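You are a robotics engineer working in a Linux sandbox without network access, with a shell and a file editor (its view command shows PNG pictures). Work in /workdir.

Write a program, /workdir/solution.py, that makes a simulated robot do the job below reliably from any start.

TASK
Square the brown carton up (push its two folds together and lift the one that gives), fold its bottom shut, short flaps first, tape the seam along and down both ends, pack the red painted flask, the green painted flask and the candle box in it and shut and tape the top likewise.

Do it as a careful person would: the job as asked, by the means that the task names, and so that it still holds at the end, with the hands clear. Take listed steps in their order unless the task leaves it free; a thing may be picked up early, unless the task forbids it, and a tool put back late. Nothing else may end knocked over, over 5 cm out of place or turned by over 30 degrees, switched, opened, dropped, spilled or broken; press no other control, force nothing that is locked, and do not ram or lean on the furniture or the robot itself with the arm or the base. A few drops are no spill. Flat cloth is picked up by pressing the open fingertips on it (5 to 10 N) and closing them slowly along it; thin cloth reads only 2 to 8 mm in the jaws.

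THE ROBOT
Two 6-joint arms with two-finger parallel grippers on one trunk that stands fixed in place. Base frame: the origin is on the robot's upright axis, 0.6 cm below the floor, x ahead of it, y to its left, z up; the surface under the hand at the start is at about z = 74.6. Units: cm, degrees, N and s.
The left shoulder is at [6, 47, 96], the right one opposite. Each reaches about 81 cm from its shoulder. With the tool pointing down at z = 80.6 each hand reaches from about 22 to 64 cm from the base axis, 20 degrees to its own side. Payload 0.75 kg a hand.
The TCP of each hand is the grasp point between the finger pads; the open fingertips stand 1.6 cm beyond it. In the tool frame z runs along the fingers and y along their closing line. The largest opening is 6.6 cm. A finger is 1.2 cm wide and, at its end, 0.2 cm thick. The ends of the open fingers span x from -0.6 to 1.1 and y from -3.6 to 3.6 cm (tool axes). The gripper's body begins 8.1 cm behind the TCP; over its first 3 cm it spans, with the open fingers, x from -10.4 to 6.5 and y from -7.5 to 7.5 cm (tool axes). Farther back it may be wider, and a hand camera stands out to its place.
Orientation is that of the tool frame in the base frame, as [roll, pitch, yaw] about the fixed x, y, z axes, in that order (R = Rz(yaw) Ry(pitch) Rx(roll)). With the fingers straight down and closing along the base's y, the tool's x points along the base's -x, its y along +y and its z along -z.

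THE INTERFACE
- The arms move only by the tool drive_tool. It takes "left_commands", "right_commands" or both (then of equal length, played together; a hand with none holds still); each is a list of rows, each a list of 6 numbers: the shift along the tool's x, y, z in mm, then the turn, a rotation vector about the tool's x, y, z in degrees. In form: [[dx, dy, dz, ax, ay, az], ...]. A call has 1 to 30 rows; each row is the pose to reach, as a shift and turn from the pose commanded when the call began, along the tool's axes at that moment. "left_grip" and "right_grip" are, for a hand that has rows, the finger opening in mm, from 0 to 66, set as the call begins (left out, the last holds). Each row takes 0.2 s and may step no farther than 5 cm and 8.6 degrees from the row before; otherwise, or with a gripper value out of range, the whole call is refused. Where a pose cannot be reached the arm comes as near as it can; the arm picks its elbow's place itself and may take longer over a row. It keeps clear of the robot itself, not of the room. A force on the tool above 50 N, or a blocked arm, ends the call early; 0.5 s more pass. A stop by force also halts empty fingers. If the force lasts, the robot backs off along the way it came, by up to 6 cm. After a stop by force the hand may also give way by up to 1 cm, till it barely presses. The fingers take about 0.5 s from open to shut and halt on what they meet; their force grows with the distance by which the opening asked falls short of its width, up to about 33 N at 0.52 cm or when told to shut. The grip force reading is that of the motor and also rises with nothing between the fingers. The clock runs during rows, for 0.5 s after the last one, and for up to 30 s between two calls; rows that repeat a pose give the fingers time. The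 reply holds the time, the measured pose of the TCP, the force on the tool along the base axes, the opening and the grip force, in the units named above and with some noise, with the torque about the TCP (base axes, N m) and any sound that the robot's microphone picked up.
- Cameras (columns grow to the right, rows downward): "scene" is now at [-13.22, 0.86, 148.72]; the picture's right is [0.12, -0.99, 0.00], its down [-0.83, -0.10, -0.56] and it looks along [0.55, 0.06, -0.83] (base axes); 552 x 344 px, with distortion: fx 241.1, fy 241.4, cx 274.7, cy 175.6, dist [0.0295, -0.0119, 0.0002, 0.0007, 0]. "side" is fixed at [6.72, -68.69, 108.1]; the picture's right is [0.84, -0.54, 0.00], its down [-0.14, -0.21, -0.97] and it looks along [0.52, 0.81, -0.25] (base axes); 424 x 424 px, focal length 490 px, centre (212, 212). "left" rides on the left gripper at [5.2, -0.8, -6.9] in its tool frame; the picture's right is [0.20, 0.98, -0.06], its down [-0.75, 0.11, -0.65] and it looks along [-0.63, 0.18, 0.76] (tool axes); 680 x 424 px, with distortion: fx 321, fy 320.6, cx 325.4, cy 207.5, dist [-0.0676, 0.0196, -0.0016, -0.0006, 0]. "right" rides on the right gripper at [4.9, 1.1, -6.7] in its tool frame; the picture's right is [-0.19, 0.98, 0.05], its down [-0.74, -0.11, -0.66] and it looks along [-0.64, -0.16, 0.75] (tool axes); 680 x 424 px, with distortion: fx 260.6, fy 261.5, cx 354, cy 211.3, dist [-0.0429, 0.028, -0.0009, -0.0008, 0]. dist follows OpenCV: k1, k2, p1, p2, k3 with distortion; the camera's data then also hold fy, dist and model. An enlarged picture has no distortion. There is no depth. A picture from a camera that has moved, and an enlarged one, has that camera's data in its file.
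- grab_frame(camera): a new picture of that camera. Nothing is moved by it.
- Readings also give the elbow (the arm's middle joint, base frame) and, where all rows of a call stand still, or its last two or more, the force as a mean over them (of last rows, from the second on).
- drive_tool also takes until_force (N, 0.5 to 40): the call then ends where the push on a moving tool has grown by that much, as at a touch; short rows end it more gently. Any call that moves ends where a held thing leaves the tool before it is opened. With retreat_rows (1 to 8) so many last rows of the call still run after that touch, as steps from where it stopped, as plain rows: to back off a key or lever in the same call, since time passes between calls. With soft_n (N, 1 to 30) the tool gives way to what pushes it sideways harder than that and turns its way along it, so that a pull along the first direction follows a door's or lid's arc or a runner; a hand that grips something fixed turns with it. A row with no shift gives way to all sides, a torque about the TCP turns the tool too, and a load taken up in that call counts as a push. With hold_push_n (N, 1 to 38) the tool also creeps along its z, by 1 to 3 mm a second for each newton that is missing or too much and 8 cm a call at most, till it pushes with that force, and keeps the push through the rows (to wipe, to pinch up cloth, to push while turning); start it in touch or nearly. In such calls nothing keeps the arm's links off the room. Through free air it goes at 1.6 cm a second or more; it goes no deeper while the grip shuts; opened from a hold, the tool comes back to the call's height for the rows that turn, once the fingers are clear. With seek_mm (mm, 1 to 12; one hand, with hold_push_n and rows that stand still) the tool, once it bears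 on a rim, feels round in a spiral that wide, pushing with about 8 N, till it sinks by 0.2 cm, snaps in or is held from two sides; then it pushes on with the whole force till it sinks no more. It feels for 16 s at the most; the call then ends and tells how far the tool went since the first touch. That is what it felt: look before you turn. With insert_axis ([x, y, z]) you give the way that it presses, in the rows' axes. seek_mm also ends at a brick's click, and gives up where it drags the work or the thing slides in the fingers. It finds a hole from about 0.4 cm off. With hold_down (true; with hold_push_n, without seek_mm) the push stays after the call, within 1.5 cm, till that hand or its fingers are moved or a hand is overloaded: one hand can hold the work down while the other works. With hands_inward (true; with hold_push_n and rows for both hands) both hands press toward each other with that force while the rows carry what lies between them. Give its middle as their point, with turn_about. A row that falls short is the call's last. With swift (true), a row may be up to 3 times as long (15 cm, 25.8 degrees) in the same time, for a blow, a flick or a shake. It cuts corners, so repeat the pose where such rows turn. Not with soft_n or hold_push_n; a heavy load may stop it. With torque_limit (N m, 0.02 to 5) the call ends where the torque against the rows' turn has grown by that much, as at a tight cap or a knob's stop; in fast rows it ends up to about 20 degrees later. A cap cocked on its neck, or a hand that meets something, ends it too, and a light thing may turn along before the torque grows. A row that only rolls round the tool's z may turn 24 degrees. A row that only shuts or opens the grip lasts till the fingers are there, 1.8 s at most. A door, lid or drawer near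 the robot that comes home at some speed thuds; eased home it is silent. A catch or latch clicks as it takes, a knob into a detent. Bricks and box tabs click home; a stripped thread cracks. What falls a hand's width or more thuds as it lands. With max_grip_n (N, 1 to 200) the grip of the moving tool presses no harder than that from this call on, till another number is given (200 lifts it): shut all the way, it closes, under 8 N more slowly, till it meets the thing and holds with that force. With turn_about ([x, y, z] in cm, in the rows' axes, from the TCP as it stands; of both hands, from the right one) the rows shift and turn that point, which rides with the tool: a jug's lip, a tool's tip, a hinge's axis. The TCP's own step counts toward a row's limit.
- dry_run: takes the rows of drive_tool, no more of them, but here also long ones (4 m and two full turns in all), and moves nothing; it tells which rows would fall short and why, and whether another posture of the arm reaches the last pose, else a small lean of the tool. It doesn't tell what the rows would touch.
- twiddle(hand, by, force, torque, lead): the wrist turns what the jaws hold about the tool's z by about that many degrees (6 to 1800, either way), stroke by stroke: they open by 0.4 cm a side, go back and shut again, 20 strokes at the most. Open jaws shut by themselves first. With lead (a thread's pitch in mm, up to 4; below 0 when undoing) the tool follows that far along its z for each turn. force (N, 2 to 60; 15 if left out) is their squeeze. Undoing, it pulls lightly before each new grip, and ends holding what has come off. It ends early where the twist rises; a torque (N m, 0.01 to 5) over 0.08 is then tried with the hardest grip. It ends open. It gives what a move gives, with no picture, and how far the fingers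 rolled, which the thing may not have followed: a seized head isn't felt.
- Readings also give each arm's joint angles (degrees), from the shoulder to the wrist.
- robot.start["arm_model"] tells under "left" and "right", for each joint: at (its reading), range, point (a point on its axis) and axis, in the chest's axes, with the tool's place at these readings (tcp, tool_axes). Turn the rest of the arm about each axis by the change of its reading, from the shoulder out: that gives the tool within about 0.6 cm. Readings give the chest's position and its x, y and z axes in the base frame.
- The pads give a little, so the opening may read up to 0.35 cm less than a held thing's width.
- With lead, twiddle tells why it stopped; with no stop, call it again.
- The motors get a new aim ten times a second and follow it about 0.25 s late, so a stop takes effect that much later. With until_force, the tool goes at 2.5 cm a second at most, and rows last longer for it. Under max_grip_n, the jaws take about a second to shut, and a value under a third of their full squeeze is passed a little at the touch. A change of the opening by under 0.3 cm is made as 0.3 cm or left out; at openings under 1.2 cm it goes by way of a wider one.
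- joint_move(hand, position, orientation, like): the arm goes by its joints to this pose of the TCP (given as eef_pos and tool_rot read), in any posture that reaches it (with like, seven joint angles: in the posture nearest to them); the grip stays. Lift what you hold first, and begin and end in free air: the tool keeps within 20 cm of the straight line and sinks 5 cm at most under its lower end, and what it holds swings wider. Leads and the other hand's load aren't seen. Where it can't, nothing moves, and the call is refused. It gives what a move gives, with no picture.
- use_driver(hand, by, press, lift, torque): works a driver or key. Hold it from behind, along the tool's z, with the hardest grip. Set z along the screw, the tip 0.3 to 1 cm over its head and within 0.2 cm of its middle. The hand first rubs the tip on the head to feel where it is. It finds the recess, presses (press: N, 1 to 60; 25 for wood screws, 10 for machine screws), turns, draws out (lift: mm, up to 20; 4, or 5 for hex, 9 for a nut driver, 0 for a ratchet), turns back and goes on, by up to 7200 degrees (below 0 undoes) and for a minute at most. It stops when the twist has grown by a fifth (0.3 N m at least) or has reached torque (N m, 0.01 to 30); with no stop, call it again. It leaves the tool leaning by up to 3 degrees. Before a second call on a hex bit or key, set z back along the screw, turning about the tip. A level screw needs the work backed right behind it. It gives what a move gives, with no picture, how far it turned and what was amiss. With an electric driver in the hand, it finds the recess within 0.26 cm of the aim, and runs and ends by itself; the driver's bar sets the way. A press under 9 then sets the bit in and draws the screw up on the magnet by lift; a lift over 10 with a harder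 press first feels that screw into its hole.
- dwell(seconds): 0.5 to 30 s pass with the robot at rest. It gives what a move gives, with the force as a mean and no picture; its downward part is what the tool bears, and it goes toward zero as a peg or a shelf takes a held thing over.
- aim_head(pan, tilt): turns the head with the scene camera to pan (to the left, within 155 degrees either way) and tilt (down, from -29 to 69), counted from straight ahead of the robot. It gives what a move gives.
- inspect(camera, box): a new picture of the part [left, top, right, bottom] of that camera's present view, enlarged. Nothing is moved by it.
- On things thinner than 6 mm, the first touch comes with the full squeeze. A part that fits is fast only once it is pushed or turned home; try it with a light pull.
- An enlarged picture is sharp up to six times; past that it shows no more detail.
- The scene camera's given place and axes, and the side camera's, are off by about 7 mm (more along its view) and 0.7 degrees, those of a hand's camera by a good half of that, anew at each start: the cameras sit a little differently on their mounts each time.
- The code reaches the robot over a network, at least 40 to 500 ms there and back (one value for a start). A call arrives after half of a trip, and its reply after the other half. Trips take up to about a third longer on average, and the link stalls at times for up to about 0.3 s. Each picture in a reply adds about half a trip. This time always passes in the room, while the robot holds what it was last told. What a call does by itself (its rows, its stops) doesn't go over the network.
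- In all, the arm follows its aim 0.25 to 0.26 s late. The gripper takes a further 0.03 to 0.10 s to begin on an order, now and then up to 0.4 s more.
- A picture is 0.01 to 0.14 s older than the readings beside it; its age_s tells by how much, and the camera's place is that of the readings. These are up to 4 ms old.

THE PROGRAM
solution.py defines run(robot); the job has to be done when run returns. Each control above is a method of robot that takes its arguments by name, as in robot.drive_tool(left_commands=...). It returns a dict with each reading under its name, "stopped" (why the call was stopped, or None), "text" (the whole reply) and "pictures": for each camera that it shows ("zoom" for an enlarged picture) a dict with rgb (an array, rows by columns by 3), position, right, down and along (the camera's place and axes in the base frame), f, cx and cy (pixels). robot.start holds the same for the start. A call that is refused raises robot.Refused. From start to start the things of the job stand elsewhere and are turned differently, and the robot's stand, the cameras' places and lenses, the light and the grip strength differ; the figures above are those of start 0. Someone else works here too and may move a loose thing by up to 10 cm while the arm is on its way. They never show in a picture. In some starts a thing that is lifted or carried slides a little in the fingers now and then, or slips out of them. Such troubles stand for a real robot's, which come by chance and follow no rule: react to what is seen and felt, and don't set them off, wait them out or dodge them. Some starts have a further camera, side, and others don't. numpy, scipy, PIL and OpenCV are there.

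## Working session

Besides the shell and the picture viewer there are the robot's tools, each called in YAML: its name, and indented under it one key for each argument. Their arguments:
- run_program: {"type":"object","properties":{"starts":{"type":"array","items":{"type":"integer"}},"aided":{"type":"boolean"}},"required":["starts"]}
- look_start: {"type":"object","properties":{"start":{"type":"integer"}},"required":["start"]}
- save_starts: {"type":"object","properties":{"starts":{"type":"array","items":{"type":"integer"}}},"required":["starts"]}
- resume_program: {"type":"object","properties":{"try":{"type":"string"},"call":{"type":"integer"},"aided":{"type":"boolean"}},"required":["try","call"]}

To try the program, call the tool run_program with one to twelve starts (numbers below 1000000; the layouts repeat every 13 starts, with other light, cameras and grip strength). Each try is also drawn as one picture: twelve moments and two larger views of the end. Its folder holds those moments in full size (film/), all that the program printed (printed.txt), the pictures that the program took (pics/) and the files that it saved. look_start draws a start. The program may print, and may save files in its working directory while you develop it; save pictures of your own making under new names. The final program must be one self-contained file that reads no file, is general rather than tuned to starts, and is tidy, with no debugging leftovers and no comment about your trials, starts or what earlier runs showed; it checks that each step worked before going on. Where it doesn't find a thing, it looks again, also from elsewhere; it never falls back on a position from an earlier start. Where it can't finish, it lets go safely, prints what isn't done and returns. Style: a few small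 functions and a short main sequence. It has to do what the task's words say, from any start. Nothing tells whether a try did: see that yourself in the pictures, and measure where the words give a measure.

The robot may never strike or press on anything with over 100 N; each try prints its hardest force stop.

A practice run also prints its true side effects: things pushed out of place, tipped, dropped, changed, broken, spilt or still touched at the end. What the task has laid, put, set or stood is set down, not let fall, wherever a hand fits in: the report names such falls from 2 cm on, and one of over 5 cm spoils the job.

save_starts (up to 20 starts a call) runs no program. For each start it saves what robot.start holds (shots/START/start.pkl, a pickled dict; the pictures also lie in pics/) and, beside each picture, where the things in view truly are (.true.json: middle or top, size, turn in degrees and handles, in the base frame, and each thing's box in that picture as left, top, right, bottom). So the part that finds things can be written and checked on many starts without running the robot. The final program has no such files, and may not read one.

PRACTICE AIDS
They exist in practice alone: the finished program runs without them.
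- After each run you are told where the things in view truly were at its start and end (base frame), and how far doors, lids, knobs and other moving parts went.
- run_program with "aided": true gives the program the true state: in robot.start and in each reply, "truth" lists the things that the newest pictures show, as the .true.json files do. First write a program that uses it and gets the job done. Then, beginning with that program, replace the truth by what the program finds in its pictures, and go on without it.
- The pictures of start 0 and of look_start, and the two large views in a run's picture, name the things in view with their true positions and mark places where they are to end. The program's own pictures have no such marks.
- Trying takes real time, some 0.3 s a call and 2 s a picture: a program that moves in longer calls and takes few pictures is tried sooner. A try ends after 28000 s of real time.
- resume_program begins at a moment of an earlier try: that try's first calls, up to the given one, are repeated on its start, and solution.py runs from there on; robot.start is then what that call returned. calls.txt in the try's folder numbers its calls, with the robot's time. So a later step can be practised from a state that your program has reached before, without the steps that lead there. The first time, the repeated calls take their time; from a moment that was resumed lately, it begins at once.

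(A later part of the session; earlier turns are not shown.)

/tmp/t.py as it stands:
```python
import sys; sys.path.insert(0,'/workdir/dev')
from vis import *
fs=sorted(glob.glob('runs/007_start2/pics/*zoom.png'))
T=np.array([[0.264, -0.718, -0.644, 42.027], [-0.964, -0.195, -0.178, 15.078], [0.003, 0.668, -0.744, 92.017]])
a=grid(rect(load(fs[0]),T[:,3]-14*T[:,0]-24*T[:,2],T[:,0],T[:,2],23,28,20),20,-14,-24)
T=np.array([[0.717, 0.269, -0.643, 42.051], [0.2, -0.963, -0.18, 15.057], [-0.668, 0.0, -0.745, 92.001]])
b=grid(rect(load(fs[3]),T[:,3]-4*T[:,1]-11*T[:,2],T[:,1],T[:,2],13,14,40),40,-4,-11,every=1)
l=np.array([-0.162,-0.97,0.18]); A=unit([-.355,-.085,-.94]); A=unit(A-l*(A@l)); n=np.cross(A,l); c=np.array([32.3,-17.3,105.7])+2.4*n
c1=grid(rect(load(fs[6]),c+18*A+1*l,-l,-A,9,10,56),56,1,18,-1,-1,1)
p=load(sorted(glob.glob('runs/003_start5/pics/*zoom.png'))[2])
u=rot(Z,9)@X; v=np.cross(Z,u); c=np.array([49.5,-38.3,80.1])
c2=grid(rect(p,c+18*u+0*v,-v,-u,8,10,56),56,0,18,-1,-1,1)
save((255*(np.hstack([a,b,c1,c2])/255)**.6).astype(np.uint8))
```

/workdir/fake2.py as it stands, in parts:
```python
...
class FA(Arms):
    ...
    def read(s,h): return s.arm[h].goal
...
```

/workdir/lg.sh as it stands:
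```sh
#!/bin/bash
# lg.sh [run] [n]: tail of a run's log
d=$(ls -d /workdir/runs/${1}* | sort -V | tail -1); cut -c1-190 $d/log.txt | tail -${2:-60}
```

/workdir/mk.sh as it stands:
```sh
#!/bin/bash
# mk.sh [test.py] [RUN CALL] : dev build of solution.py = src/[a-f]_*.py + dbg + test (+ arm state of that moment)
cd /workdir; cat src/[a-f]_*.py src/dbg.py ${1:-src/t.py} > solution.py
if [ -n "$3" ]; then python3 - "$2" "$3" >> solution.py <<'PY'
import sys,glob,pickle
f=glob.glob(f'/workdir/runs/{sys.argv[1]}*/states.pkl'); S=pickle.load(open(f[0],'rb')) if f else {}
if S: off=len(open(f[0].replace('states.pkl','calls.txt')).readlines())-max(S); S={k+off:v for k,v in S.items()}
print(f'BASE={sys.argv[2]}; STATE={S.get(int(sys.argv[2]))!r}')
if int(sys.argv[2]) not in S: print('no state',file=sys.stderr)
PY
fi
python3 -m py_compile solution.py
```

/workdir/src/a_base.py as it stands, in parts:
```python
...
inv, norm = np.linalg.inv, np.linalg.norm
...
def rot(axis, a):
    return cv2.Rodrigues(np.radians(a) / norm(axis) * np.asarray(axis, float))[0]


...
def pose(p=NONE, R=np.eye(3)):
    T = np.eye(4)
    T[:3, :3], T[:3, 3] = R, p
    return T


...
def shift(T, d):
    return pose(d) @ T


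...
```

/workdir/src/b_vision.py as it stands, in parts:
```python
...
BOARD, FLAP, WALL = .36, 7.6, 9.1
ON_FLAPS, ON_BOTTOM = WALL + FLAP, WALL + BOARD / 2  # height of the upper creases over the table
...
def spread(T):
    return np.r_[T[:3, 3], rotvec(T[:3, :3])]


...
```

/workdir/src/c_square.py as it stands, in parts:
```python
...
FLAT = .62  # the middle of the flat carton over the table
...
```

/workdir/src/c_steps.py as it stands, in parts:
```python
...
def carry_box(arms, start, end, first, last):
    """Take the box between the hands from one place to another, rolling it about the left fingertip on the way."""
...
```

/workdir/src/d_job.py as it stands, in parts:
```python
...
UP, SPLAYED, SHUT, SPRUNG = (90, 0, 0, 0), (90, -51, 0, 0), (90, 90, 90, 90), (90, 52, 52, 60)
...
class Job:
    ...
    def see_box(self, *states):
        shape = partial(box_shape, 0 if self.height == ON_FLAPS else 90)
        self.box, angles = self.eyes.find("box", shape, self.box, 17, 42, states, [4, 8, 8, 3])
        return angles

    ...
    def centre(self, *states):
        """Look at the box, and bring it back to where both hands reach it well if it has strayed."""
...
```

```bash
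cd /workdir && cat src/c_tape.py src/d_job.py src/dbg.py src/t.py
```

```text
# ---------------------------------------------------------------- taping

GUN_GRIP = pose([-3.9, -1.87, -.5], rot(Y, -30) @ DOWN)  # leaning, so that the handle bears against the hand
ROLLER = np.array([14.2, -5.1, .1])


class TapeGun:
    """The tape gun in the right hand."""

    def __init__(self, arms, eyes):
        self.arms, self.eyes, self.arm = arms, eyes, arms.arm["right"]
        self.grip = None  # the TCP's pose in the gun's frame while it is held

    def held_at(self, grip):
        self.grip = grip
        self.arm.load, self.arm.middle, self.arm.point = 5, place(inv(grip), NONE), place(inv(grip), ROLLER)

    def let_go(self):
        self.grip, self.arm.load, self.arm.point = None, 0., TIP * Z

    def take(self, gun):
        arms, G = self.arms, gun @ GUN_GRIP
        arms.fly(right=[shift(G, 12 * Z), G], right_grip=50)
        arms.move(right=shift(G, 4 * Z))
        arms.move(right=shift(G, .3 * Z), step=.7)
        arms.grip("right", 0)
        if not 1.7 < arms.opening("right") < 2.7:
            raise Failed("the fingers missed the tape gun's handle")
        self.held_at(GUN_GRIP)
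        arms.move(right=shift(G, 4 * Z), step=.8)
        arms.move(right=shift(G, 30 * Z))

    def put_back(self, gun):
        arms, G = self.arms, gun @ self.grip
        arms.fly(right=[shift(G, 34 * Z), G], step=2.)
        arms.move(right=shift(G, 4 * Z))
        arms.move(right=G, step=.6)
        self.let_go()
        arms.move(right=G)
        arms.grip("right", 50)
        arms.move(right=shift(G, 12 * Z))

    def sight(self):
        """See how the gun sits in the fingers."""
        hand = self.arms.at("right")
        self.held_at(inv(self.eyes.held("tape gun", gun_shape(), hand, inv(self.grip))))

    def at(self, box, s, z, lean):
        """TCP pose with the roller's axis at s along the seam and z over the creases, the gun leaning forward."""
        R = rot(Y, lean) @ np.c_[-Z, -X, Y]
        return box @ pose([s, 0, z] - R @ ROLLER, R) @ self.grip

    def press(self, box, normal, spot, push):
        """Set the roller on a face and follow it till it bears with the push; gives the box frame as felt."""
        arms, felt = self.arms, box
        for _ in range(5):
            arms.move(arms.goal("left") if "left" in push else None, self.at(felt, *spot), push=push, step=.5)
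            miss = arms.miss("right") @ normal
            felt = shift(felt, miss * normal)
            if norm(felt - box) > 4 or norm(arms.miss("right")) > 3.5:
                break
            if abs(miss) < .35:
                return felt
        raise Failed("the roller does not bear on the box")

    def roll(self, box, normal, first, last, pieces=1):
        """Roll along a face, listening for the tape to run; gives the box frame as the roller found it."""
        arms, on_top, R = self.arms, normal[2] > 0, box[:3, :3]
        marks, normal = np.linspace(first, last, pieces + 1), R @ normal

        def lift(*spots):
            way = [self.at(frame, *spots[0])] + [self.at(shift(frame, 1.5 * normal), *p) for p in spots]
            arms.move(None if on_top else arms.goal("left"), way, push={"left": -HOLD_DOWN * Z}, step=.7)

        for a, b in zip(marks, marks[1:]):
            for aside, harder in (0, 1), (0, 1.25), (1.3, 1.15), (-1.3, 1.15):
                frame, heard = shift(box, aside * R[:, 1]), len(arms.heard)
                force = harder * (R @ [1.2, 0, -7] if on_top else -4.4 * normal)
                push = {"right": force} if on_top else {"right": force, "left": -.6 * force - HOLD_DOWN * Z}
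                if not self.arm.force.any():
                    arms.move(right=self.at(frame, *a), step=.6)
                    frame = self.press(frame, normal, a, push)
                frame = self.press(frame, normal, b, push)
                dbg(f'roll {fm(b,0)} {aside} felt {fm(R.T@(frame-JOB.box)[:3,3])} miss {fm(R.T@arms.miss("right"))} F {real_force():.1f}', False)
                if "rip" in arms.heard[heard:]:
                    break
                lift(b, a)
                self.sight()
            else:
                raise Failed("the tape did not stick")
            box = frame
        lift(last)
        return box

    def tape(self, box):
        """One strip from the far end wall along the seam and down the near one; tells whether it is unbroken."""
        def hover(*points):
            arms.move(right=[self.at(felt, *p) for p in points], step=.8)

        arms, felt = self.arms, box
        end, top, foot, along, ahead = HALF[0] + BOARD / 2 + 1.2, BOARD / 2 + 1.2, -3.9, -15, 60
        back = next((a for a in range(-42, along, 2) if stretch("right", self.at(box, -end - 2, foot, a)) < 65), along)
        arms.fly(right=self.at(box, -end - 2.5, 4, -8), step=2., flip=False)
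        self.sight()
        hover((-end - 2, foot, back))
        self.roll(box, -X, (-end, foot, back), (-end, .2, back))
        heard = len(arms.heard)
        hover((-end - .5, top + 1.5, along), (-8.3, top + 1.5, along))
        felt = self.roll(box, Z, (-8.3, top, along), (.3, top, along), 3)
        lift_left(arms, box)
        felt = self.roll(felt, Z, (.3, top, along), (8.5, top, along), 3)
        arms.fly(right=self.at(felt, end + 1.2, top + 1, ahead), step=1., point=self.arm.point, flip=True)
        hover((end + 1.2, -.8, ahead))
        dbg('corner')
        hold_down(arms, tips(box, [3, -3.5, BOARD / 2], 165, 14))
        corner = len(arms.heard)
        self.roll(felt, X, (end, -.8, ahead), (end, foot - .5, ahead))
        hover((end + 2, foot, ahead))
        lift_left(arms, box)
        hover((end + 6, top + 6, 45))
        dbg('cut')
        return "snap" not in arms.heard[heard:corner + 1]

# ---------------------------------------------------------------- the job

UP, SPLAYED, SHUT, SPRUNG = (90, 0, 0, 0), (90, -51, 0, 0), (90, 90, 90, 90), (90, 52, 52, 60)
ITEMS = {"green flask": (partial(flask_shape, green), 2.2, 5.7), "red flask": (partial(flask_shape, red), 2.2, 5.7),
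         "candle box": (candles_shape, 2.05, 4.5)}  # shape, height of its middle, width
SLOTS = (-6.2, 0, 30), (.4, 0, 10), (-2.8, 3.2, 20)


def box_shape(under, shear, right, left, ends):
    """The standing carton in its box frame, by the angles of its walls and upper flaps."""
    return [(brown, place(pose(-WALL / 2 * Z, rot(X, 90)), carton(shear, (right, ends, left, ends), [under] * 4)))]


class Job:
    """The steps of the job; each looks first, and can be begun again after it failed."""

    def __init__(self, robot):
        self.arms = Arms(robot)
        self.eyes = Eyes(self.arms)
        self.gun = TapeGun(self.arms, self.eyes)
        self.flat = self.spot = self.box = self.gun_home = None
        self.height = ON_FLAPS

    def on_table(self, x, y, z):
        return pose([x, y, self.spot[2, 3] + z])

    def see_lying(self, *shears):
        self.flat, (shear,) = self.eyes.find("carton", lying_shape, self.flat, 18, 42, np.c_[list(shears)], [10])
        return shear

    def see_box(self, *states):
        shape = partial(box_shape, 0 if self.height == ON_FLAPS else 90)
        self.box, angles = self.eyes.find("box", shape, self.box, 17, 42, states, [4, 8, 8, 3])
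        return angles

    def see_gun(self):
        return self.eyes.find("tape gun", gun_shape, self.on_table(46, -42, 2.9), 19)[0]

    def survey(self):
        self.arms.park(*SIDE, left_grip=66, right_grip=66)
        ahead = pose([43, -11, 74.6 + FLAT], rot(Z, -90))
        flat, (_, up) = self.eyes.find("carton", lying_shape, ahead, 18, 60, [(2, 0)], [.1, 2])
        self.flat = self.eyes.calibrate(shift(flat, up * Z))
        x = np.clip(self.flat[0, 3] - 4, 36, 41)
        self.spot = pose([x, -3.3, self.flat[2, 3] - FLAT], rot(Z, np.interp(x, [36, 41], [150, 147])))
        self.gun_home = self.see_gun()

    def square(self):
        hooks = cycle([-.1, -.25, .1])
        for _ in range(10):
            shear = self.see_lying(2, 25, 55, 88)
            if shear > 87:
                return
            goal = roomy_place(self.eyes, self.flat) if shear < 10 else self.flat
            if norm(spread(inv(goal) @ self.flat) / [2, 2.5, 1, 1, 1, 8]) > 1:
                slide_flat(self.arms, self.flat, goal)
            elif shear < 10:
                crack_open(self.arms, self.flat, next(hooks))
            else:
                push_square(self.arms, self.flat, shear)
        raise Failed("the carton does not stay square")

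    def stand(self):
        shear = self.see_lying(88)
        stand_up(self.arms, self.flat @ lying(shear), self.spot)
        self.box = shift(self.spot, self.height * Z)

    def centre(self, *states):
        """Look at the box, and bring it back to where both hands reach it well if it has strayed."""
        for _ in range(3):
            angles, aim = self.see_box(*states), shift(self.spot, self.height * Z)
            if norm(spread(inv(aim) @ self.box) / [2, 2, 1, 1, 1, 6]) < 1:
                return angles
            roll = 0 if self.height == ON_FLAPS else 180
            carry_box(self.arms, *(shift(T, (8.4 - self.height) * Z) for T in (self.box, aim)), roll, roll)
        return self.see_box(*states)

    def fold(self):
        angles = self.centre(UP, SPLAYED, SPRUNG)
        fold_short_flaps(self.arms, self.box)
        fold_long_flaps(self.arms, self.box, 15 - min(angles[1], 0))
        self.arms.park("right")

    def tape(self):
        if min(self.see_box(SHUT, SPRUNG)[1:3]) < 75:
            raise Failed("the flaps are not down")
        self.gun.take(self.see_gun())
        log('whole',self.gun.tape(self.box))
        self.gun.put_back(self.gun_home)
        self.arms.park("right")
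        if min(self.see_box(SHUT, SPRUNG)[1:3]) < 75:
            raise Failed("the tape does not hold the flaps")

    def turn_over(self):
        self.centre(SHUT)
        carry_box(self.arms, shift(self.box, -8.3 * Z), shift(self.spot, (8.3 + BOARD / 2) * Z), 0, 180)
        self.height = ON_BOTTOM
        self.box = shift(self.spot, self.height * Z)

    def open_top(self):
        self.centre(UP, SPLAYED)
        splay_flap(self.arms, self.box)

    def pack(self, name, slot):
        shape, height, width = ITEMS[name]
        self.centre(SPLAYED)
        item, (size,) = self.eyes.find(name, shape, self.on_table(47, 25, height), 8, 180, [[0]], [.06])
        pick_item(self.arms, item, width * (1 + size))
        put_item(self.arms, self.box, *slot)
        items_in(self.box)
        self.arms.park("left")

    def steps(self):
        return [("find the carton", self.survey), ("square it up", self.square), ("stand it up", self.stand),
                ("fold", self.fold), ("tape", self.tape), ("turn it over", self.turn_over), ("open the top", self.open_top),
                *((f"pack the {name}", partial(self.pack, name, slot)) for name, slot in zip(ITEMS, SLOTS)),
                ("fold", self.fold), ("tape", self.tape)]

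# ---- debugging
import pickle,os,json
np.set_printoptions(precision=2,suppress=True,linewidth=200)
def fm(v,n=1): return ','.join('-' if x is None else f'{x:.{n}f}' for x in v) if v is not None else 'None'
def dproject(pic,P):
    P=np.atleast_2d(P)-pic['position']; z=P@pic['along']
    return np.c_[pic['cx']+pic['f']*(P@pic['right'])/z,pic['cy']+pic['f']*(P@pic['down'])/z]
LIM=set(); MARGIN={}; BASE=0; STATE=None; STATES={}; KEEP={}
class Spy:
    def __init__(s,robot):
        s.snd=""; s.robot=robot; s.start=robot.start; s.Refused=robot.Refused; s.truth={}; s.pics={}; s.note(robot.start); s.arms=None; s.n=BASE; s.snd=''
    def note(s,r):
        for t in r.get('truth') or []: s.truth[t['name'].replace('brown carton ','')]=t
        s.pics.update(r.get('pictures',{}))
        if r.get('stopped'): print('  STOPPED',s.n,r['stopped'][:130])
        for l in r['text'].split('\n'):
            if l.startswith('heard'): s.snd=getattr(s,'snd','')+l[6:]
            elif not l.startswith(('time_s','left_','right_','chest','head pan','left joints','right joints')) and 'of its own' not in l and not l.startswith(('stopped in','stops so')) and l.strip() not in('','taken'): print('  TXT',s.n,l[:170])
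        return r
    def __getattr__(s,n):
        def f(**k):
            s.n+=1
            if n=='joint_move' and s.arms: print('  jm',k['hand'],s.n,fm(s.arms.read(k['hand'])+s.arms.arm[k['hand']].zero-s.arms.arm[k['hand']].goal))
            r=s.note(getattr(s.robot,n)(**k))
            if s.arms:
                STATES[s.n]=pickle.dumps(({h:vars(a) for h,a in s.arms.arm.items()},keep()))
                pickle.dump(STATES,open('states.pkl','wb'))
            return r
        return f
    def zoom(s,cam,P,rad):
        if cam not in s.pics or cam in SIDE:
            try: s.grab_frame(camera=cam)
            except s.Refused: return s.zoom('scene',P,rad)
        pic=s.pics[cam]; u,v=dproject(pic,np.array(P,float))[0]; H,W=pic['rgb'].shape[:2]
        r=rad*pic['f']/((np.array(P)-pic['position'])@pic['along'])
        try: return s.inspect(camera=cam,box=[max(0,int(u-r*W/H)),max(0,int(v-r)),min(W,int(u+r*W/H)),min(H,int(v+r))])['pictures']['zoom']
        except s.Refused: pass
_drive=Arms.drive
def drive(self,rows,**k):
    for h,w in rows.items():
        Q=np.array([self.arm[h].goal]+[q for q,f in w])-self.arm[h].zero
        m=np.minimum(Q-LOW,HIGH-Q); i=m.min(1).argmin()
        import traceback; st=[t for t in traceback.extract_stack() if t.filename.endswith('solution.py') or 'solution' in t.filename]
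        if len(st)>1: key=(st[1].name,h); o=MARGIN.get(key,np.full(7,999.)); MARGIN[key]=np.minimum(o,np.r_[m.min(0),abs(Q[:,4]).min()])
        if m.min()<3 or abs(np.diff(Q,axis=0)).max()>25:
            if (st[1].name,h) not in LIM: LIM.add((st[1].name,h)); print('# LIMIT',h,fm(Q[i],0),'jump %.0f'%abs(np.diff(Q,axis=0)).max(),st[1].name,st[1].line[:60])
    return _drive(self,rows,**k)
Arms.drive=drive
ZOOM=['side',np.array([41,-3,88.]),22]
def dbg(tag,pic=True):
    s=SPY; a=s.arms
    if pic and ZOOM[0]:
        p=s.zoom(*ZOOM)
        if p: im=p['rgb'][...,::-1].copy(); cv2.putText(im,tag,(4,20),0,.7,(0,0,255),2); cv2.imwrite(f'd{s.n:04d}.jpg',im)
    t=s.truth; c=t.get('brown carton',{})
    parts=['C '+fm(c.get('centre'))+f" {c.get('yaw')} {c.get('tilt')}",'W'+fm([t.get('right wall',{}).get('now')],0),*[m[0]+fm([t.get(f'{n} {m} flap',{}).get('now') for n in('left','right','front','back')],0).replace('-0','0') for m in('bottom','top')],*[h[0]+fm(a.miss(h)) for h in SIDE],slip()]
    log(f'{tag} [{s.n}]',*[p for p in parts if p not in getattr(dbg,'last',[])],s.snd); s.snd=''; dbg.last=parts
def real_force(h='right'):
    a=SPY.arms; arm=a.arm[h]; p=place(a.at(h),arm.point)-SHOULDER[h]
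    return (inverse(h,arm.sent,arm.goal[4]<0)[0]-a.read(h)[0])*STIFF[0]/norm(p[:2])
def slip():
    a=SPY.arms; g=SPY.truth.get('red tape gun')
    if not(g and a.arm['right'].load>3): return ''
    M=inv(a.at('right')@inv(JOB.gun.grip))
    d=place(M,g['centre'])-place(M,g['handles'][0]); return 'slip '+fm(place(M,g['centre']))+f" {heading(d)-11.5:.0f} g{a.opening('right')}"
def true_carton():
    s=SPY; s.truth={k:v for k,v in s.truth.items() if 'wall' not in k and 'flap' not in k and k!='brown carton'}; s.grab_frame(camera='scene'); t=s.truth
    for f in('first.pkl','last.pkl')[os.path.exists('first.pkl'):]: pickle.dump(dict(s.arms.now,truth=list(t.values()),pictures=s.pics),open(f,'wb'))
    th=[t[n]['now'] if n!='back wall' else 180-t[n]['now'] for n in('left wall','right wall','back wall') if n in t]; th=th[0] if th else 90
    e=np.array([cosd(th),0,sind(th)]); r=10*X+.18*np.array([sind(th),0,-cosd(th)])
    W={'front':-7.5*e-.18*Z,'back':7.5*e+.18*Z,'right':r,'left':-r}; A=[];B=[]
    if 'brown carton' in t: A.append(W['front']); B.append(t['brown carton']['centre'])
    for n,w in W.items():
        if n+' wall' in t: A.append(w); B.append(t[n+' wall']['centre'])
        for m,k in(('top',1),('bottom',-1)):
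            if f'{n} {m} flap' in t: A.append(w+k*Y*(4.2 if n in('left','right') else 4.55)); B.append(t[f'{n} {m} flap']['pivot'])
    A=np.array(A); B=np.array(B); R=Rotation.align_vectors(B-B.mean(0),A-A.mean(0))[0].as_matrix()
    return pose(B.mean(0)-R@A.mean(0),R),th
def true_box():
    C,th=true_carton(); yaw=160+wrap(heading(C[:3,0])-160,180)
    return pose(C[:3,3]+4.55*Z,rot(Z,yaw))
def true_item(n):
    SPY.grab_frame(camera='scene'); t=[v for k,v in SPY.truth.items() if k.startswith(n)][0]
    return pose(t['centre'],rot(Z,t['yaw'])),t['size'][1]
def items_in(box):
    SPY.grab_frame(camera='left')
    log('  items',*[f"{k[:3]} {fm(place(inv(box),v['centre']))} {wrap(v['yaw']-heading(box[:3,1]),180):.0f} {v['tilt']};" for k,v in SPY.truth.items() if 'flask' in k or 'candle' in k])
def begin(robot,zero=None):
    global SPY
    SPY=Spy(robot); arms=SPY.arms=Arms(SPY)
    if zero:
        for h in SIDE: arms.arm[h].zero=np.array(zero[h]); arms.restart(h)
    if STATE:
        a,k=pickle.loads(STATE); KEEP.update(k)
        for h in SIDE: vars(arms.arm[h]).update(a[h])
    else:
        for h in SIDE: arms.anchor(h)
    return arms
DQ2={'left':[-.2,.4,-.5,1.8,-.8,-5.2],'right':[.1,.4,-.5,-.6,.8,1.9]}
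SKIP=0
def quiet():
    SPY.aim_head(pan=150,tilt=-20)
SEEN=[]
def seen(name,view,shape,T,found,share):
    im=None
    for c,parts in shape(*found):
        if im is None: im=np.uint8(np.clip(view.rgb[...,::-1]*190,0,255)).copy()
        parts=[place(T,p) for p in parts]; w,n=outline(view,parts,4)
        for p in view.project(w@np.vstack(parts)): cv2.circle(im,tuple(np.int32(16*p.clip(-999,9999))),10,(255,255,0),-1,cv2.LINE_AA,4)
    cv2.imwrite(f'd{SPY.n:04d}s.jpg',im); pickle.dump(dict(view=dict(vars(view),rgb=np.float16(view.rgb)),T=T,name=name,found=found,truth=SPY.truth),open(f'v{SPY.n:04d}.pkl','wb'))
    log(f'# {name} [{SPY.n}] {fm(T[:3,3])} {heading(T[:3,0]):.0f} ({fm(found,0 if len(found)>1 else 2)}) s{share:.2f}')
def get_eyes(arms):
    eyes=Eyes(arms)
    if 'eyes' in KEEP: eyes.error=KEEP['eyes']
    KEEP['eyes']=eyes.error
    return eyes

JOB=None; _print=print
def log(*a):
    with open('log.txt','a') as f: _print(*a,file=f)
def print(*a):
    log(*a)
    if not str(a[0]).startswith('# cal'): _print(*a)
def keep():
    return dict({k:v for k,v in vars(JOB).items() if k not in('arms','eyes','gun')},error=JOB.eyes.error,grip=JOB.gun.grip) if JOB else {}
def make_job(robot):
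    global SPY,JOB
    SPY=Spy(robot); an=Arms.anchor
    if STATE: Arms.anchor=lambda *a:0
    job=Job(SPY); Arms.anchor=an; job.at=0; job.tries=0
    if STATE:
        a,k=pickle.loads(STATE); job.eyes.error=k.pop('error'); job.gun.grip=k.pop('grip',None); vars(job).update(k)
        for h in SIDE: vars(job.arms.arm[h]).update(a[h])
    JOB=job; SPY.arms=job.arms
    return job

def inhand():
    SPY.grab_frame(camera='left'); T=SPY.arms.at('left'); t=min([v for k,v in SPY.truth.items() if 'flask' in k or 'candle' in k],key=lambda v:norm(v['centre']-T[:3,3]))
    return f"in {fm(place(inv(T),t['centre']))} tilt {t['tilt']} low {t['foot_top_z'][0]-JOB.spot[2,3]:.1f}"
def run(robot):
    import traceback
    job=make_job(robot); steps=job.steps(); ZOOM[1:]=np.array([40,-6,86.]),22
    try:
        for job.at in range(job.at,LAST):
            log('==',steps[job.at][0],SPY.n+1); SPY.dwell(seconds=.5); steps[job.at][1]()
        print('all done')
    except Exception as e:
        print('FAIL',SPY.n,[f'{t.name}:{t.line[:50]}' for t in traceback.extract_tb(e.__traceback__)[1:4]],repr(e)[:150])
    SPY.aim_head(pan=150,tilt=-20)
LAST=12
```

```bash
cd /workdir && python3 - <<'E'
import re
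s=open('src/d_job.py').read()
s=s.replace("""        x = np.clip(self.flat[0, 3] - 4, 36, 41)
        self.spot = pose([x, -3.3, self.flat[2, 3] - FLAT], rot(Z, np.interp(x, [36, 41], [150, 147])))
""","""        x = np.clip(self.flat[0, 3] - 3, 37, 41)
        self.spot = pose([x, -4.5, self.flat[2, 3] - FLAT], rot(Z, np.interp(x, [37, 41], [148, 146])))
""")
s=s.replace("""        self.centre(SHUT)
        carry_box(self.arms, shift(self.box, -8.3 * Z), shift(self.spot, (8.3 + BOARD / 2) * Z), 0, 180)
""","""        self.see_box(SHUT)
        self.spot[1, 3] = -3.3
        carry_box(self.arms, shift(self.box, -8.3 * Z), shift(self.spot, (8.3 + BOARD / 2) * Z), 0, 180)
""")
s=s.replace("""        for _ in range(3):
            angles, aim = self.see_box(*states), shift(self.spot, self.height * Z)
            if norm(spread(inv(aim) @ self.box) / [2, 2, 1, 1, 1, 6]) < 1:
                return angles
            roll = 0 if self.height == ON_FLAPS else 180
            carry_box(self.arms, *(shift(T, (8.4 - self.height) * Z) for T in (self.box, aim)), roll, roll)
        return self.see_box(*states)
""","""        return self.see_box(*states)
""")
open('src/d_job.py','w').write(s)
E
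./mk.sh src/t.py; cat fake2.py
```

```text
exec(open('/workdir/v.py').read())
def dbg(*a,**k): pass
inhand=lambda:''; real_force=lambda:0; items_in=log=dbg
class J: box=np.eye(4)
JOB=J
class FA(Arms):
    def __init__(s):
        s.arm={h:Arm(h) for h in SIDE}; s.heard=[]; s.width=.25; s.robot=s; s.Q={h:[] for h in SIDE}
        for h in SIDE: s.arm[h].goal=inverse(h,pose([32,40*SIDE[h],108],DOWN))
    def dwell(s,**k): pass
    def read(s,h): return s.arm[h].goal
    def opening(s,h): return s.width
    def drive(s,rows,**k):
        s.heard.append('rip')
        for h,w in rows.items():
            s.Q[h]+=[s.arm[h].goal]+[q for q,f in w]; s.arm[h].goal,s.arm[h].force=w[-1]
    def report(s):
        o=''
        for h,Q in s.Q.items():
            if Q:
                Q=np.array(Q); m=np.minimum(Q-LOW,HIGH-Q); m[:,2]=HIGH[2]-Q[:,2]; m=m.min(0); j=abs(np.diff(Q,axis=0)).max()
                o+=f" {h[0]}{m.min():.0f}@{m.argmin()},e{Q[:,2].min():.0f}"+(f",J{j:.0f}" if j>20 else '')+(f",B{Q[:,1].min():.0f}" if Q[:,1].min()<-28 else '')
        s.Q={h:[] for h in SIDE}; return o
def T_(a,name,f):
    try: f(); e=''
    except Failed as x: e='!'
    print(name+e+a.report(),end=' |')
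TapeGun.sight=lambda s:0
```

run_program:
  starts: [2,8]
  aided: true

```text
start 2: the program ran to its end; ended at 450 s after 191 calls; force stops 0; side effects: carton back bottom is still touched; carton front bottom is still touched; tape gun is still touched; picture: runs/084_start2/film.png
truly, at the start (base frame, cm): brown carton middle [45.2, -2.1, 75.1], turned -90.0 degrees; red painted flask middle [49.3, 22.9, 77.1], turned 73.0 degrees; brown carton inside top [41.2, -2.1, 82.8], turned -90.0 degrees; green painted flask middle [41.1, 27.8, 77.1], turned -84.0 degrees; candle box middle [57.5, 23.0, 77.0], turned -122.0 degrees; order tray middle [49.0, 24.3, 75.8], turned -99.0 degrees; brown carton back bottom flap middle [36.7, -17.1, 76.0], turned to 0.0 degrees (shut 90.0, open 0.0); brown carton front bottom flap middle [36.8, -2.1, 75.1], turned to 0.0 degrees (shut 90.0, open 0.0); brown carton left bottom flap middle [37.2, 0.4, 75.8], turned to 0.0 degrees (shut 90.0, open 0.0); brown carton right bottom flap middle [37.1, -19.6, 75.4], turned to -0.0 degrees (shut 90.0, open 0.0); brown carton back wall middle [45.1, -17.1, 76.0], turned to 178.0 degrees (shut 90.0, open 0.0); brown carton left wall middle [45.2, 0.4, 75.8], turned to 2.0 degrees (shut 90.0, open 0.0); brown carton back top flap middle [53.5, -17.2, 76.0], turned to 0.0 degrees (shut 90.0, open 0.0); brown carton left top flap middle [53.2, 0.3, 75.8], turned to 0.0 degrees (shut 90.0, open 0.0); brown carton front top flap middle [53.6, -2.2, 75.1], turned to 0.0 degrees (shut 90.0, open 0.0); checked cloth middle [71.2, 49.9, 77.0], its own corners [[78.0, 49.3, 78.0], [76.5, 41.9, 75.1], [77.1, 43.8, 77.8], [67.5, 60.9, 75.0]], 22% lying open
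truly, at the end (base frame, cm): brown carton middle [44.4, 3.0, 87.1], turned 147.0 degrees; red painted flask middle [49.3, 22.9, 77.1], turned 73.0 degrees; brown carton inside top [40.2, -3.5, 91.0], turned 147.0 degrees; green painted flask middle [41.1, 27.8, 77.1], turned -84.0 degrees; candle box middle [57.5, 23.0, 77.0], turned -122.0 degrees; brown carton right bottom flap middle [34.9, 0.0, 91.2], turned to 90.0 degrees (shut 90.0, open 0.0); red tape gun middle [56.6, -12.8, 102.8], turned 149.0 degrees; brown carton back bottom flap middle [38.2, -6.8, 91.6], turned to 90.3 degrees (shut 90.0, open 0.0); brown carton front bottom flap middle [42.3, -0.2, 91.6], turned to 90.3 degrees (shut 90.0, open 0.0); brown carton back wall middle [36.1, -10.0, 87.1], turned to 89.7 degrees (shut 90.0, open 0.0); brown carton left bottom flap middle [45.6, -7.0, 91.2], turned to 90.0 degrees (shut 90.0, open 0.0); brown carton back top flap middle [36.0, -10.1, 78.7], turned to -2.4 degrees (shut 90.0, open 0.0); brown carton front top flap middle [44.3, 2.8, 78.7], turned to 3.5 degrees (shut 90.0, open 0.0); brown carton left wall middle [48.8, -9.0, 87.1], turned to 90.3 degrees (shut 90.0, open 0.0); brown carton left top flap middle [48.8, -9.1, 79.1], turned to 0.0 degrees (shut 90.0, open 0.0); order tray middle [49.0, 24.3, 75.8], turned -99.0 degrees
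truly, parts that move: brown carton back bottom flap turns from 90 (shut) to 0 (open) degrees: 0 at the start, -1.8 to 90.3 on the way, 90.3 at the end; brown carton front bottom flap turns from 90 (shut) to 0 (open) degrees: 0 at the start, -1.6 to 90.6 on the way, 90.3 at the end; brown carton left bottom flap turns from 90 (shut) to 0 (open) degrees: 0 at the start, 0 to 95.3 on the way, 90 at the end; brown carton right bottom flap turns from 90 (shut) to 0 (open) degrees: -0 at the start, -0.1 to 107 on the way, 90 at the end; brown carton back wall turns from 90 (shut) to 0 (open) degrees: 178 at the start, 45 to 178 on the way, 89.7 at the end; brown carton left wall turns from 90 (shut) to 0 (open) degrees: 2 at the start, 2 to 135 on the way, 90.3 at the end; brown carton back top flap turns from 90 (shut) to 0 (open) degrees: 0 at the start, -2.4 to 4.2 on the way, -2.4 at the end; brown carton left top flap turns from 90 (shut) to 0 (open) degrees: 0 at the start, 0 to 0 on the way, 0 at the end
FAIL 190 ["tape:log('whole',self.gun.tape(self.box))", 'tape:self.roll(box, -X, (-end, foot, back), (-end, .2, ', 'roll:frame = self.press(frame, normal, b, push)'] Failed('the roller does not bear on the box')

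start 8: the program ran to its end; ended at 971 s after 459 calls; force stops 0; side effects: none; picture: runs/084_start8/film.png
truly, at the start (base frame, cm): brown carton middle [47.0, -7.4, 74.0], turned -95.0 degrees; red painted flask middle [42.3, 24.7, 76.0], turned 86.0 degrees; brown carton inside top [43.0, -7.0, 81.7], turned -95.0 degrees; green painted flask middle [50.5, 26.2, 76.0], turned -99.0 degrees; candle box middle [59.6, 25.7, 75.9], turned 111.0 degrees; brown carton left bottom flap middle [39.2, -4.2, 74.7], turned to 0.0 degrees (shut 90.0, open 0.0); brown carton front bottom flap middle [38.6, -6.7, 74.0], turned to 0.0 degrees (shut 90.0, open 0.0); brown carton back bottom flap middle [37.4, -21.6, 74.9], turned to 0.0 degrees (shut 90.0, open 0.0); brown carton left wall middle [47.2, -4.9, 74.7], turned to 2.0 degrees (shut 90.0, open 0.0); order tray middle [51.3, 25.8, 74.7], turned -90.0 degrees; brown carton back wall middle [45.7, -22.3, 74.9], turned to 178.0 degrees (shut 90.0, open 0.0); brown carton left top flap middle [55.2, -5.6, 74.7], turned to 0.0 degrees (shut 90.0, open 0.0); brown carton front top flap middle [55.3, -8.1, 74.0], turned to 0.0 degrees (shut 90.0, open 0.0); brown carton back top flap middle [54.1, -23.0, 74.9], turned to 0.0 degrees (shut 90.0, open 0.0); red tape gun middle [49.1, -42.2, 76.8], turned 50.0 degrees
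truly, at the end (base frame, cm): brown carton middle [46.3, 3.5, 78.6], turned -34.0 degrees; red painted flask middle [41.6, -2.2, 76.2], turned -129.0 degrees; brown carton inside top [42.1, -2.9, 74.6], turned -34.0 degrees; green painted flask middle [47.5, -6.3, 76.2], turned -125.0 degrees; candle box middle [44.3, -4.8, 79.4], turned 58.0 degrees; red tape gun middle [49.7, -42.5, 76.8], turned 45.0 degrees; order tray middle [51.2, 25.8, 74.7], turned -90.0 degrees; brown carton back top flap middle [39.8, -6.0, 83.1], turned to 90.3 degrees (shut 90.0, open 0.0); brown carton back wall middle [37.7, -9.2, 78.6], turned to 89.5 degrees (shut 90.0, open 0.0); brown carton right top flap middle [47.3, -6.3, 82.8], turned to 90.0 degrees (shut 90.0, open 0.0)
truly, parts that move: brown carton left bottom flap turns from 90 (shut) to 0 (open) degrees: 0 at the start, 0 to 95.8 on the way, 89.7 at the end; brown carton front bottom flap turns from 90 (shut) to 0 (open) degrees: 0 at the start, -0.9 to 90.3 on the way, 90 at the end; brown carton back bottom flap turns from 90 (shut) to 0 (open) degrees: 0 at the start, -2.1 to 90.3 on the way, 90 at the end; brown carton left wall turns from 90 (shut) to 0 (open) degrees: 2 at the start, 2 to 135 on the way, 90.5 at the end; brown carton back wall turns from 90 (shut) to 0 (open) degrees: 178 at the start, 45 to 178 on the way, 89.5 at the end; brown carton left top flap turns from 90 (shut) to 0 (open) degrees: 0 at the start, -2.3 to 107.6 on the way, 90 at the end; brown carton front top flap turns from 90 (shut) to 0 (open) degrees: 0 at the start, -2.9 to 90.6 on the way, 90.3 at the end; brown carton back top flap turns from 90 (shut) to 0 (open) degrees: 0 at the start, -100.2 to 90.3 on the way, 90.3 at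 the end
all done
```

```bash
cd /workdir && ./lg.sh 084_start8 200 | cut -c1-170
```

```text
== find the carton 6
# carton [9] 46.9,-14.6,75.2 -95 (2,-1) s1.00
# cal 0.8,0.9,0.9,0.9,0.9 dq 1.1,-0.0,0.0,-3.0,0.7,3.2 -0.2,-0.2,-0.5,1.4,2.4,-0.8
# tape gun [58] 48.4,-42.0,77.0 49 () s0.88
== square it up 59
# carton [61] 46.0,-14.7,74.7 -95 (1.20) s1.00
slid [67] C 47.0,-7.4,74.0 -95.0 0 W2 b0,0,0,0 t0,-,0,0 l0.3,0.1,0.3 r0.6,-0.1,0.1  
# carton [72] 42.7,-9.7,74.7 -90 (1.08) s0.99
slid [78] C 43.0,-2.4,74.0 -90.0 0 l0.4,0.5,0.0 r0.3,-0.0,0.4 
# carton [83] 41.1,-10.9,74.7 -90 (1.37) s0.99
sq 2 7 [89] C 41.6,-3.3,74.1 -90.0 0 l0.1,-0.2,0.1 r-0.0,0.4,-0.1 
sq 11 7 [91] C 41.6,-3.3,74.8 -89.0 4 l0.1,-0.1,0.1 r0.0,0.3,0.0 
sq 11 17 [93] C 41.7,-3.5,74.1 -89.0 0 l0.1,-0.3,0.1 r0.3,0.4,0.2 
sq 28 8 [95] C 41.7,-4.0,74.1 -89.0 0 l0.2,-0.2,0.1 r0.1,0.6,0.2 
sq 70 6 [97] C 41.2,-8.4,74.5 -88.0 2 t0,0,0,0 l-0.4,-0.4,0.0 r-0.3,1.0,0.3 
sq 40 1 [99] C 41.5,-5.2,74.0 -89.0 0 l0.1,-0.5,0.2 r-0.1,-0.0,-0.2 
sq 28 0 [101] C 41.6,-4.4,74.0 -90.0 0 l-0.2,-0.3,0.2 r-0.1,0.0,-0.2 
# carton [105] 41.2,-11.7,74.7 -90 (24.41) s0.95
sq 95 6 [110] C 41.1,-9.3,74.4 -87.0 2 W93 t0,0,1,0 l-0.3,0.7,-1.2 r-0.2,0.5,0.2 
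# carton [120] 41.0,-18.4,74.7 -89 (91.65) s0.82
== stand it up 121
# carton [123] 41.0,-18.5,74.7 -89 (91.74) s0.82
stood [131] C 46.3,1.4,86.1 146.0 90 W88 l-0.0,0.0,0.4 r0.0,0.0,-0.0 
== fold 135
# box [137] 41.6,-4.7,90.8 147 (93,-1,2,-2) s0.89
short 50 [141] C 46.6,1.0,86.0 146.0 90 W87 b49,46,0,0 l-0.4,-0.3,-0.2 r0.1,-0.0,-0.3 
reseat [145] C 45.2,2.1,86.0 149.0 90 W90 b48,104,0,-1 l-0.0,0.2,-0.7 r-0.3,0.3,-0.4 
short 90 [147] C 45.1,2.1,86.0 149.0 90 b92,104,0,-1 t0,0,0,0 l-0.0,0.2,-0.8 r-0.4,0.2,-0.4 
long 1 [153] C 45.2,2.2,86.0 147.0 90 b96,88,61,-1 t0,0,1,0 l0.1,-0.1,-0.0 r-0.4,0.2,-0.7 
long 1 flat [162] C 45.1,2.1,86.0 148.0 90 b96,90,90,-1 t0,0,0,0 l-0.1,-0.1,-0.2 r-0.2,0.1,-0.7 
both flat [168] C 44.8,1.8,86.0 148.0 90 b90,90,90,90 t0,0,-3,3 l-0.3,-0.5,-0.3 r-0.1,0.2,0.1 
over [172] C 45.0,2.0,86.0 148.0 90 b90,90,53,90 t0,0,-1,1 l-0.0,-0.1,-0.1 r-0.1,0.2,0.2 
straddle [175] C 45.0,2.1,86.0 148.0 90 b90,90,90,90 t0,0,0,0 l-0.3,-0.2,-0.1 r-0.1,0.2,0.1 
== tape 178
# box [180] 40.6,-4.3,90.8 148 (91,90,92,90) s0.92
# tape gun [182] 48.4,-42.0,77.0 49 () s0.90
# tape gun-0.6,0.0,-0.3,0.2,6.1,-0.1 [191] 58.7,-15.2,108.2 106 () s0.67
roll -12,0,-24 0 felt 0.8,0.0,0.0 miss 0.3,0.1,-0.0 F 4.2 [196] W91 l-0.3,-0.2,-0.0 r-0.2,0.1,-0.0 slip 0.1,0.9,-0.3 1 g2.21  rip
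roll -5,1,-15 0 felt 0.0,0.0,0.3 miss 0.0,0.0,-0.0 F 1.5 [201] r-0.0,-0.0,-0.0 slip 0.3,0.7,-0.4 -0 g2.17  snap, rip rip
roll -3,1,-15 0 felt 0.0,0.0,0.1 miss 0.0,0.0,-0.2 F 0.7 [202] r-0.0,0.0,-0.2 slip 0.3,0.6,-0.4 -2 g2.17  rip
roll 0,1,-15 0 felt 0.0,0.0,0.0 miss -0.0,0.0,-0.1 F 1.1 [203] r-0.0,-0.0,-0.1 slip 0.2,0.7,-0.4 -1 g2.17  rip
roll 3,1,-15 0 felt 0.0,0.0,-0.1 miss 0.1,-0.0,-0.0 F 0.9 [209] l-0.3,-0.0,0.3 r-0.1,0.1,-0.0 slip 0.3,0.7,-0.4 -2 g2.17  rip rip
roll 6,1,-15 0 felt 0.0,0.0,-0.1 miss 0.2,0.0,-0.0 F 0.5 [210] slip 0.3,0.6,-0.4 -3 g2.17  rip
roll 8,1,-15 0 felt 0.0,0.0,-0.2 miss 0.2,0.2,-0.1 F 0.7 [211] r-0.3,-0.0,-0.1 slip 0.2,0.7,-0.4 -2 g2.17  rip
corner [216] r0.0,0.1,0.2 slip 1.0,0.4,-0.6 -2 g2.17 
roll 12,-4,60 0 felt -0.3,-0.0,-0.2 miss -0.3,0.1,0.5 F -4.5 [221] C 45.1,2.0,86.0 148.0 90 l-0.0,-0.1,-0.0 r0.2,-0.3,0.5 slip 0.9,0.1,-0.5 -4 g2.21  rip, rip
cut [227] C 45.1,2.1,86.0 148.0 90 t0,0,1,-1 l-0.3,-0.1,-0.1 r0.1,0.2,0.0 slip 0.9,0.5,-0.5 -4 g2.21  snap
whole False
# box [237] 40.7,-4.3,90.8 148 (91,90,87,90) s0.86
== turn it over 238
# box [240] 40.7,-4.3,90.8 148 (91,90,87,90) s0.85
lift [247] C 45.2,2.6,92.1 146.0 83 l-0.4,0.1,-1.1 r-0.4,0.7,0.8  
down [251] C 45.8,3.4,78.9 -37.0 90 l0.2,0.2,-0.3 r-1.0,1.3,0.5 
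== open the top 256
# box [258] 41.8,-2.8,83.4 148 (91,-1,3,2) s0.97
splayed [266] C 46.1,3.2,78.6 -32.0 90 t0,0,-1,-100 l-0.1,-0.3,-0.1 r-0.1,-0.0,-0.5 
== pack the green flask 271
# box [273] 42.0,-3.0,83.4 148 (91,-52,2,2) s0.91
# green flask [275] 50.4,26.3,76.3 -98 (0.10) s0.71
nudged [279] C 46.4,3.4,78.6 -32.0 90 t0,0,0,-52 l-0.0,0.1,-0.3 r-0.3,0.0,0.0 
lifted 5.88 in 1.3,0.4,0.7 tilt 1 low 5.2 [284] l-0.1,0.1,-0.4 
above in 1.4,0.3,1.0 tilt 46 low 20.0 [288] l-0.1,-0.0,-0.2 r-0.3,0.0,0.1 
half in [290] l-0.2,0.1,-0.4 
down [292] C 46.7,3.2,78.6 -32.0 90 l-0.1,0.1,0.1 
out [296] C 46.5,3.5,78.6 -33.0 90 l0.0,0.0,-0.5 
  items red 14.3,-23.6,-7.4 28 0; gre -6.6,-0.2,-7.1 -3 0; can 0.2,-33.7,-7.5 53 0;
== pack the red flask 299
# box [301] 41.9,-2.8,83.4 147 (91,-52,2,2) s0.92
# red flask [303] 42.1,24.9,76.3 86 (0.10) s0.62
nudged [307] l-0.2,0.0,-0.2 
lifted 5.83 in 1.6,-0.2,0.7 tilt 0 low 5.3 [312] l-0.2,0.1,-0.4 
above in 1.8,0.2,1.1 tilt 46 low 20.0 [317] l-0.1,0.0,-0.3 r-0.3,0.0,-0.0 
half in [319] l-0.1,0.2,-0.4 
down [321] l-0.3,0.1,-0.0 
out [325] t-1,0,0,-52 l0.1,0.0,-0.3 
  items red 0.3,-0.4,-7.2 -5 0; gre -6.7,-0.3,-7.2 -2 0; can 0.8,-33.6,-7.5 54 0;
== pack the candle box 328
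# box [330] 41.9,-2.8,83.4 147 (91,-52,2,2) s0.92
# candle box [332] 59.5,25.7,76.1 111 (-0.05) s0.40
nudged [336] l-0.2,-0.1,-0.3 
lifted 4.19 in 1.1,0.3,0.7 tilt 0 low 5.5 [341] l0.0,0.1,-0.3 
above in 1.5,0.2,1.0 tilt 47 low 21.5 [345] l-0.2,-0.1,0.2 
half in [347] l-0.1,0.1,-0.1 
down [349] l0.0,-0.1,0.2 
out [353] C 46.3,3.7,78.6 -33.0 90 l0.0,0.2,-0.4 
  items red 0.6,-0.5,-7.2 -5 0; gre -6.5,-0.4,-7.2 -2 0; can -3.1,0.1,-4.0 1 4;
== fold 356
# box [358] 41.8,-2.6,83.4 146 (91,-52,2,2) s0.90
short 50 [362] C 46.3,3.6,78.6 -34.0 90 t48,49,0,-52 l-0.2,-0.1,-0.3 r0.1,-0.1,-0.3 
reseat [366] t104,50,0,-52 l-0.0,0.0,-0.5 r0.0,-0.1,-0.4 
short 90 [368] t104,92,0,-52 r0.2,-0.2,-0.4 
long 1 [374] t93,94,63,-52 l-0.0,0.0,-0.2 r0.1,-0.2,-0.6 
long 1 flat [383] C 46.2,3.6,78.6 -34.0 90 t93,94,91,-52 l-0.2,0.1,-0.2 
both flat [390] t90,90,90,90 l-0.1,0.1,-0.2 r0.2,0.1,0.1 
over [394] t90,90,53,90 l0.1,-0.1,0.1 r0.3,0.2,0.2 
straddle [397] t90,90,90,90 l-0.5,-0.1,-0.1 
== tape 400
# box [402] 41.7,-2.6,83.4 146 (92,90,90,90) s0.90
# tape gun [404] 49.1,-42.4,77.0 44 () s0.86
# tape gun-0.6,0.0,-0.2,0.1,6.2,-0.1 [412] 59.3,-14.2,100.7 104 () s0.61
roll -12,0,-20 0 felt 0.8,0.0,0.0 miss 0.2,0.1,-0.3 F 4.4 [417] l-0.5,-0.0,-0.1 r-0.2,0.0,-0.3 slip 0.1,0.8,-0.3 1 g2.19  rip
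roll -5,1,-15 0 felt 0.0,0.0,-0.1 miss 0.4,-0.0,-0.1 F 1.3 [422] W90 l-0.4,-0.0,-0.0 r-0.3,0.3,-0.1 slip 0.2,0.6,-0.4 -2 g2.19  rip rip rip
roll -3,1,-15 0 felt 0.0,0.0,-0.2 miss 0.2,-0.2,-0.0 F 1.0 [423] r-0.1,0.2,-0.0 slip 0.2,0.6,-0.4 -3 g2.19  rip
roll 0,1,-15 0 felt 0.0,0.0,-0.2 miss 0.0,-0.1,-0.1 F 1.4 [424] r0.0,0.1,-0.1  rip
roll 3,1,-15 0 felt 0.0,0.0,-0.2 miss 0.2,-0.1,-0.0 F 0.7 [430] l-0.1,-0.3,0.3 r-0.1,0.2,-0.0 slip 0.2,0.6,-0.4 -2 g2.19  rip
roll 6,1,-15 0 felt 0.0,0.0,-0.3 miss 0.2,0.0,-0.0 F 0.8 [431] r-0.2,0.1,-0.0 slip 0.1,0.5,-0.4 -3 g2.19  rip
roll 8,1,-15 0 felt 0.0,0.0,-0.3 miss 0.2,0.0,-0.0 F 0.8 [432] slip 0.1,0.6,-0.4 -2 g2.19  rip
corner [437] C 46.3,3.5,78.6 -34.0 90 r0.2,0.0,0.4 slip 0.8,0.3,-0.5 -3 g2.19 
roll 12,-4,60 0 felt -0.4,0.0,-0.3 miss -0.2,-0.0,0.5 F -4.6 [442] l0.0,0.2,-0.0 r0.2,-0.1,0.5 slip 0.8,0.1,-0.4 -4 g2.21  rip rip, snap, rip
cut [448] l-0.3,-0.2,0.3 r0.2,0.2,-0.0 slip 0.8,0.4,-0.4 -5 g2.21  snap
whole True
# box [458] 41.7,-2.7,83.4 147 (91,90,86,90) s0.72
all done
```

```bash
cd /workdir && ./lg.sh 084_start2 12
```

```text
reseat [140] C 44.4,2.5,87.1 147.0 90 W90 b51,105,0,0 l-0.0,0.2,-0.7 r-0.3,0.3,-0.4 
short 90 [142] W89 b94,105,0,0 t0,0,0,1 r-0.2,0.1,-0.5 
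long 1 [148] C 44.3,2.5,87.1 147.0 90 W90 b95,94,61,0 l-0.1,-0.3,0.0 r-0.3,0.1,-0.7 
long 1 flat [157] C 44.2,2.6,87.1 147.0 90 b95,94,91,0 l-0.1,-0.1,-0.1 
both flat [163] C 43.9,2.2,87.1 147.0 90 b90,90,90,90 t0,0,-3,4 l-0.4,-0.5,-0.2 r-0.0,0.2,0.2 
over [167] C 44.2,2.6,87.1 147.0 90 b90,90,53,90 t0,0,0,1 l-0.0,-0.1,0.0 
straddle [170] C 44.4,3.0,87.1 147.0 90 b90,90,90,90 t0,0,3,-2 l-0.2,-0.2,0.1 r-0.0,0.1,0.2 
== tape 173
# box [175] 40.2,-3.9,91.7 147 (91,90,90,90) s0.79
# tape gun [177] 47.0,-42.1,77.9 -9 () s0.92
# tape gun-0.1,-0.0,0.2,0.1,3.2,0.0 [185] 58.1,-15.0,109.3 121 () s0.65
FAIL 190 ["tape:log('whole',self.gun.tape(self.box))", 'tape:self.roll(box, -X, (-end, foot, back), (-end, .2, ', 'roll:frame = self.press(frame, normal, b, push)'] Failed('the roller does n
```

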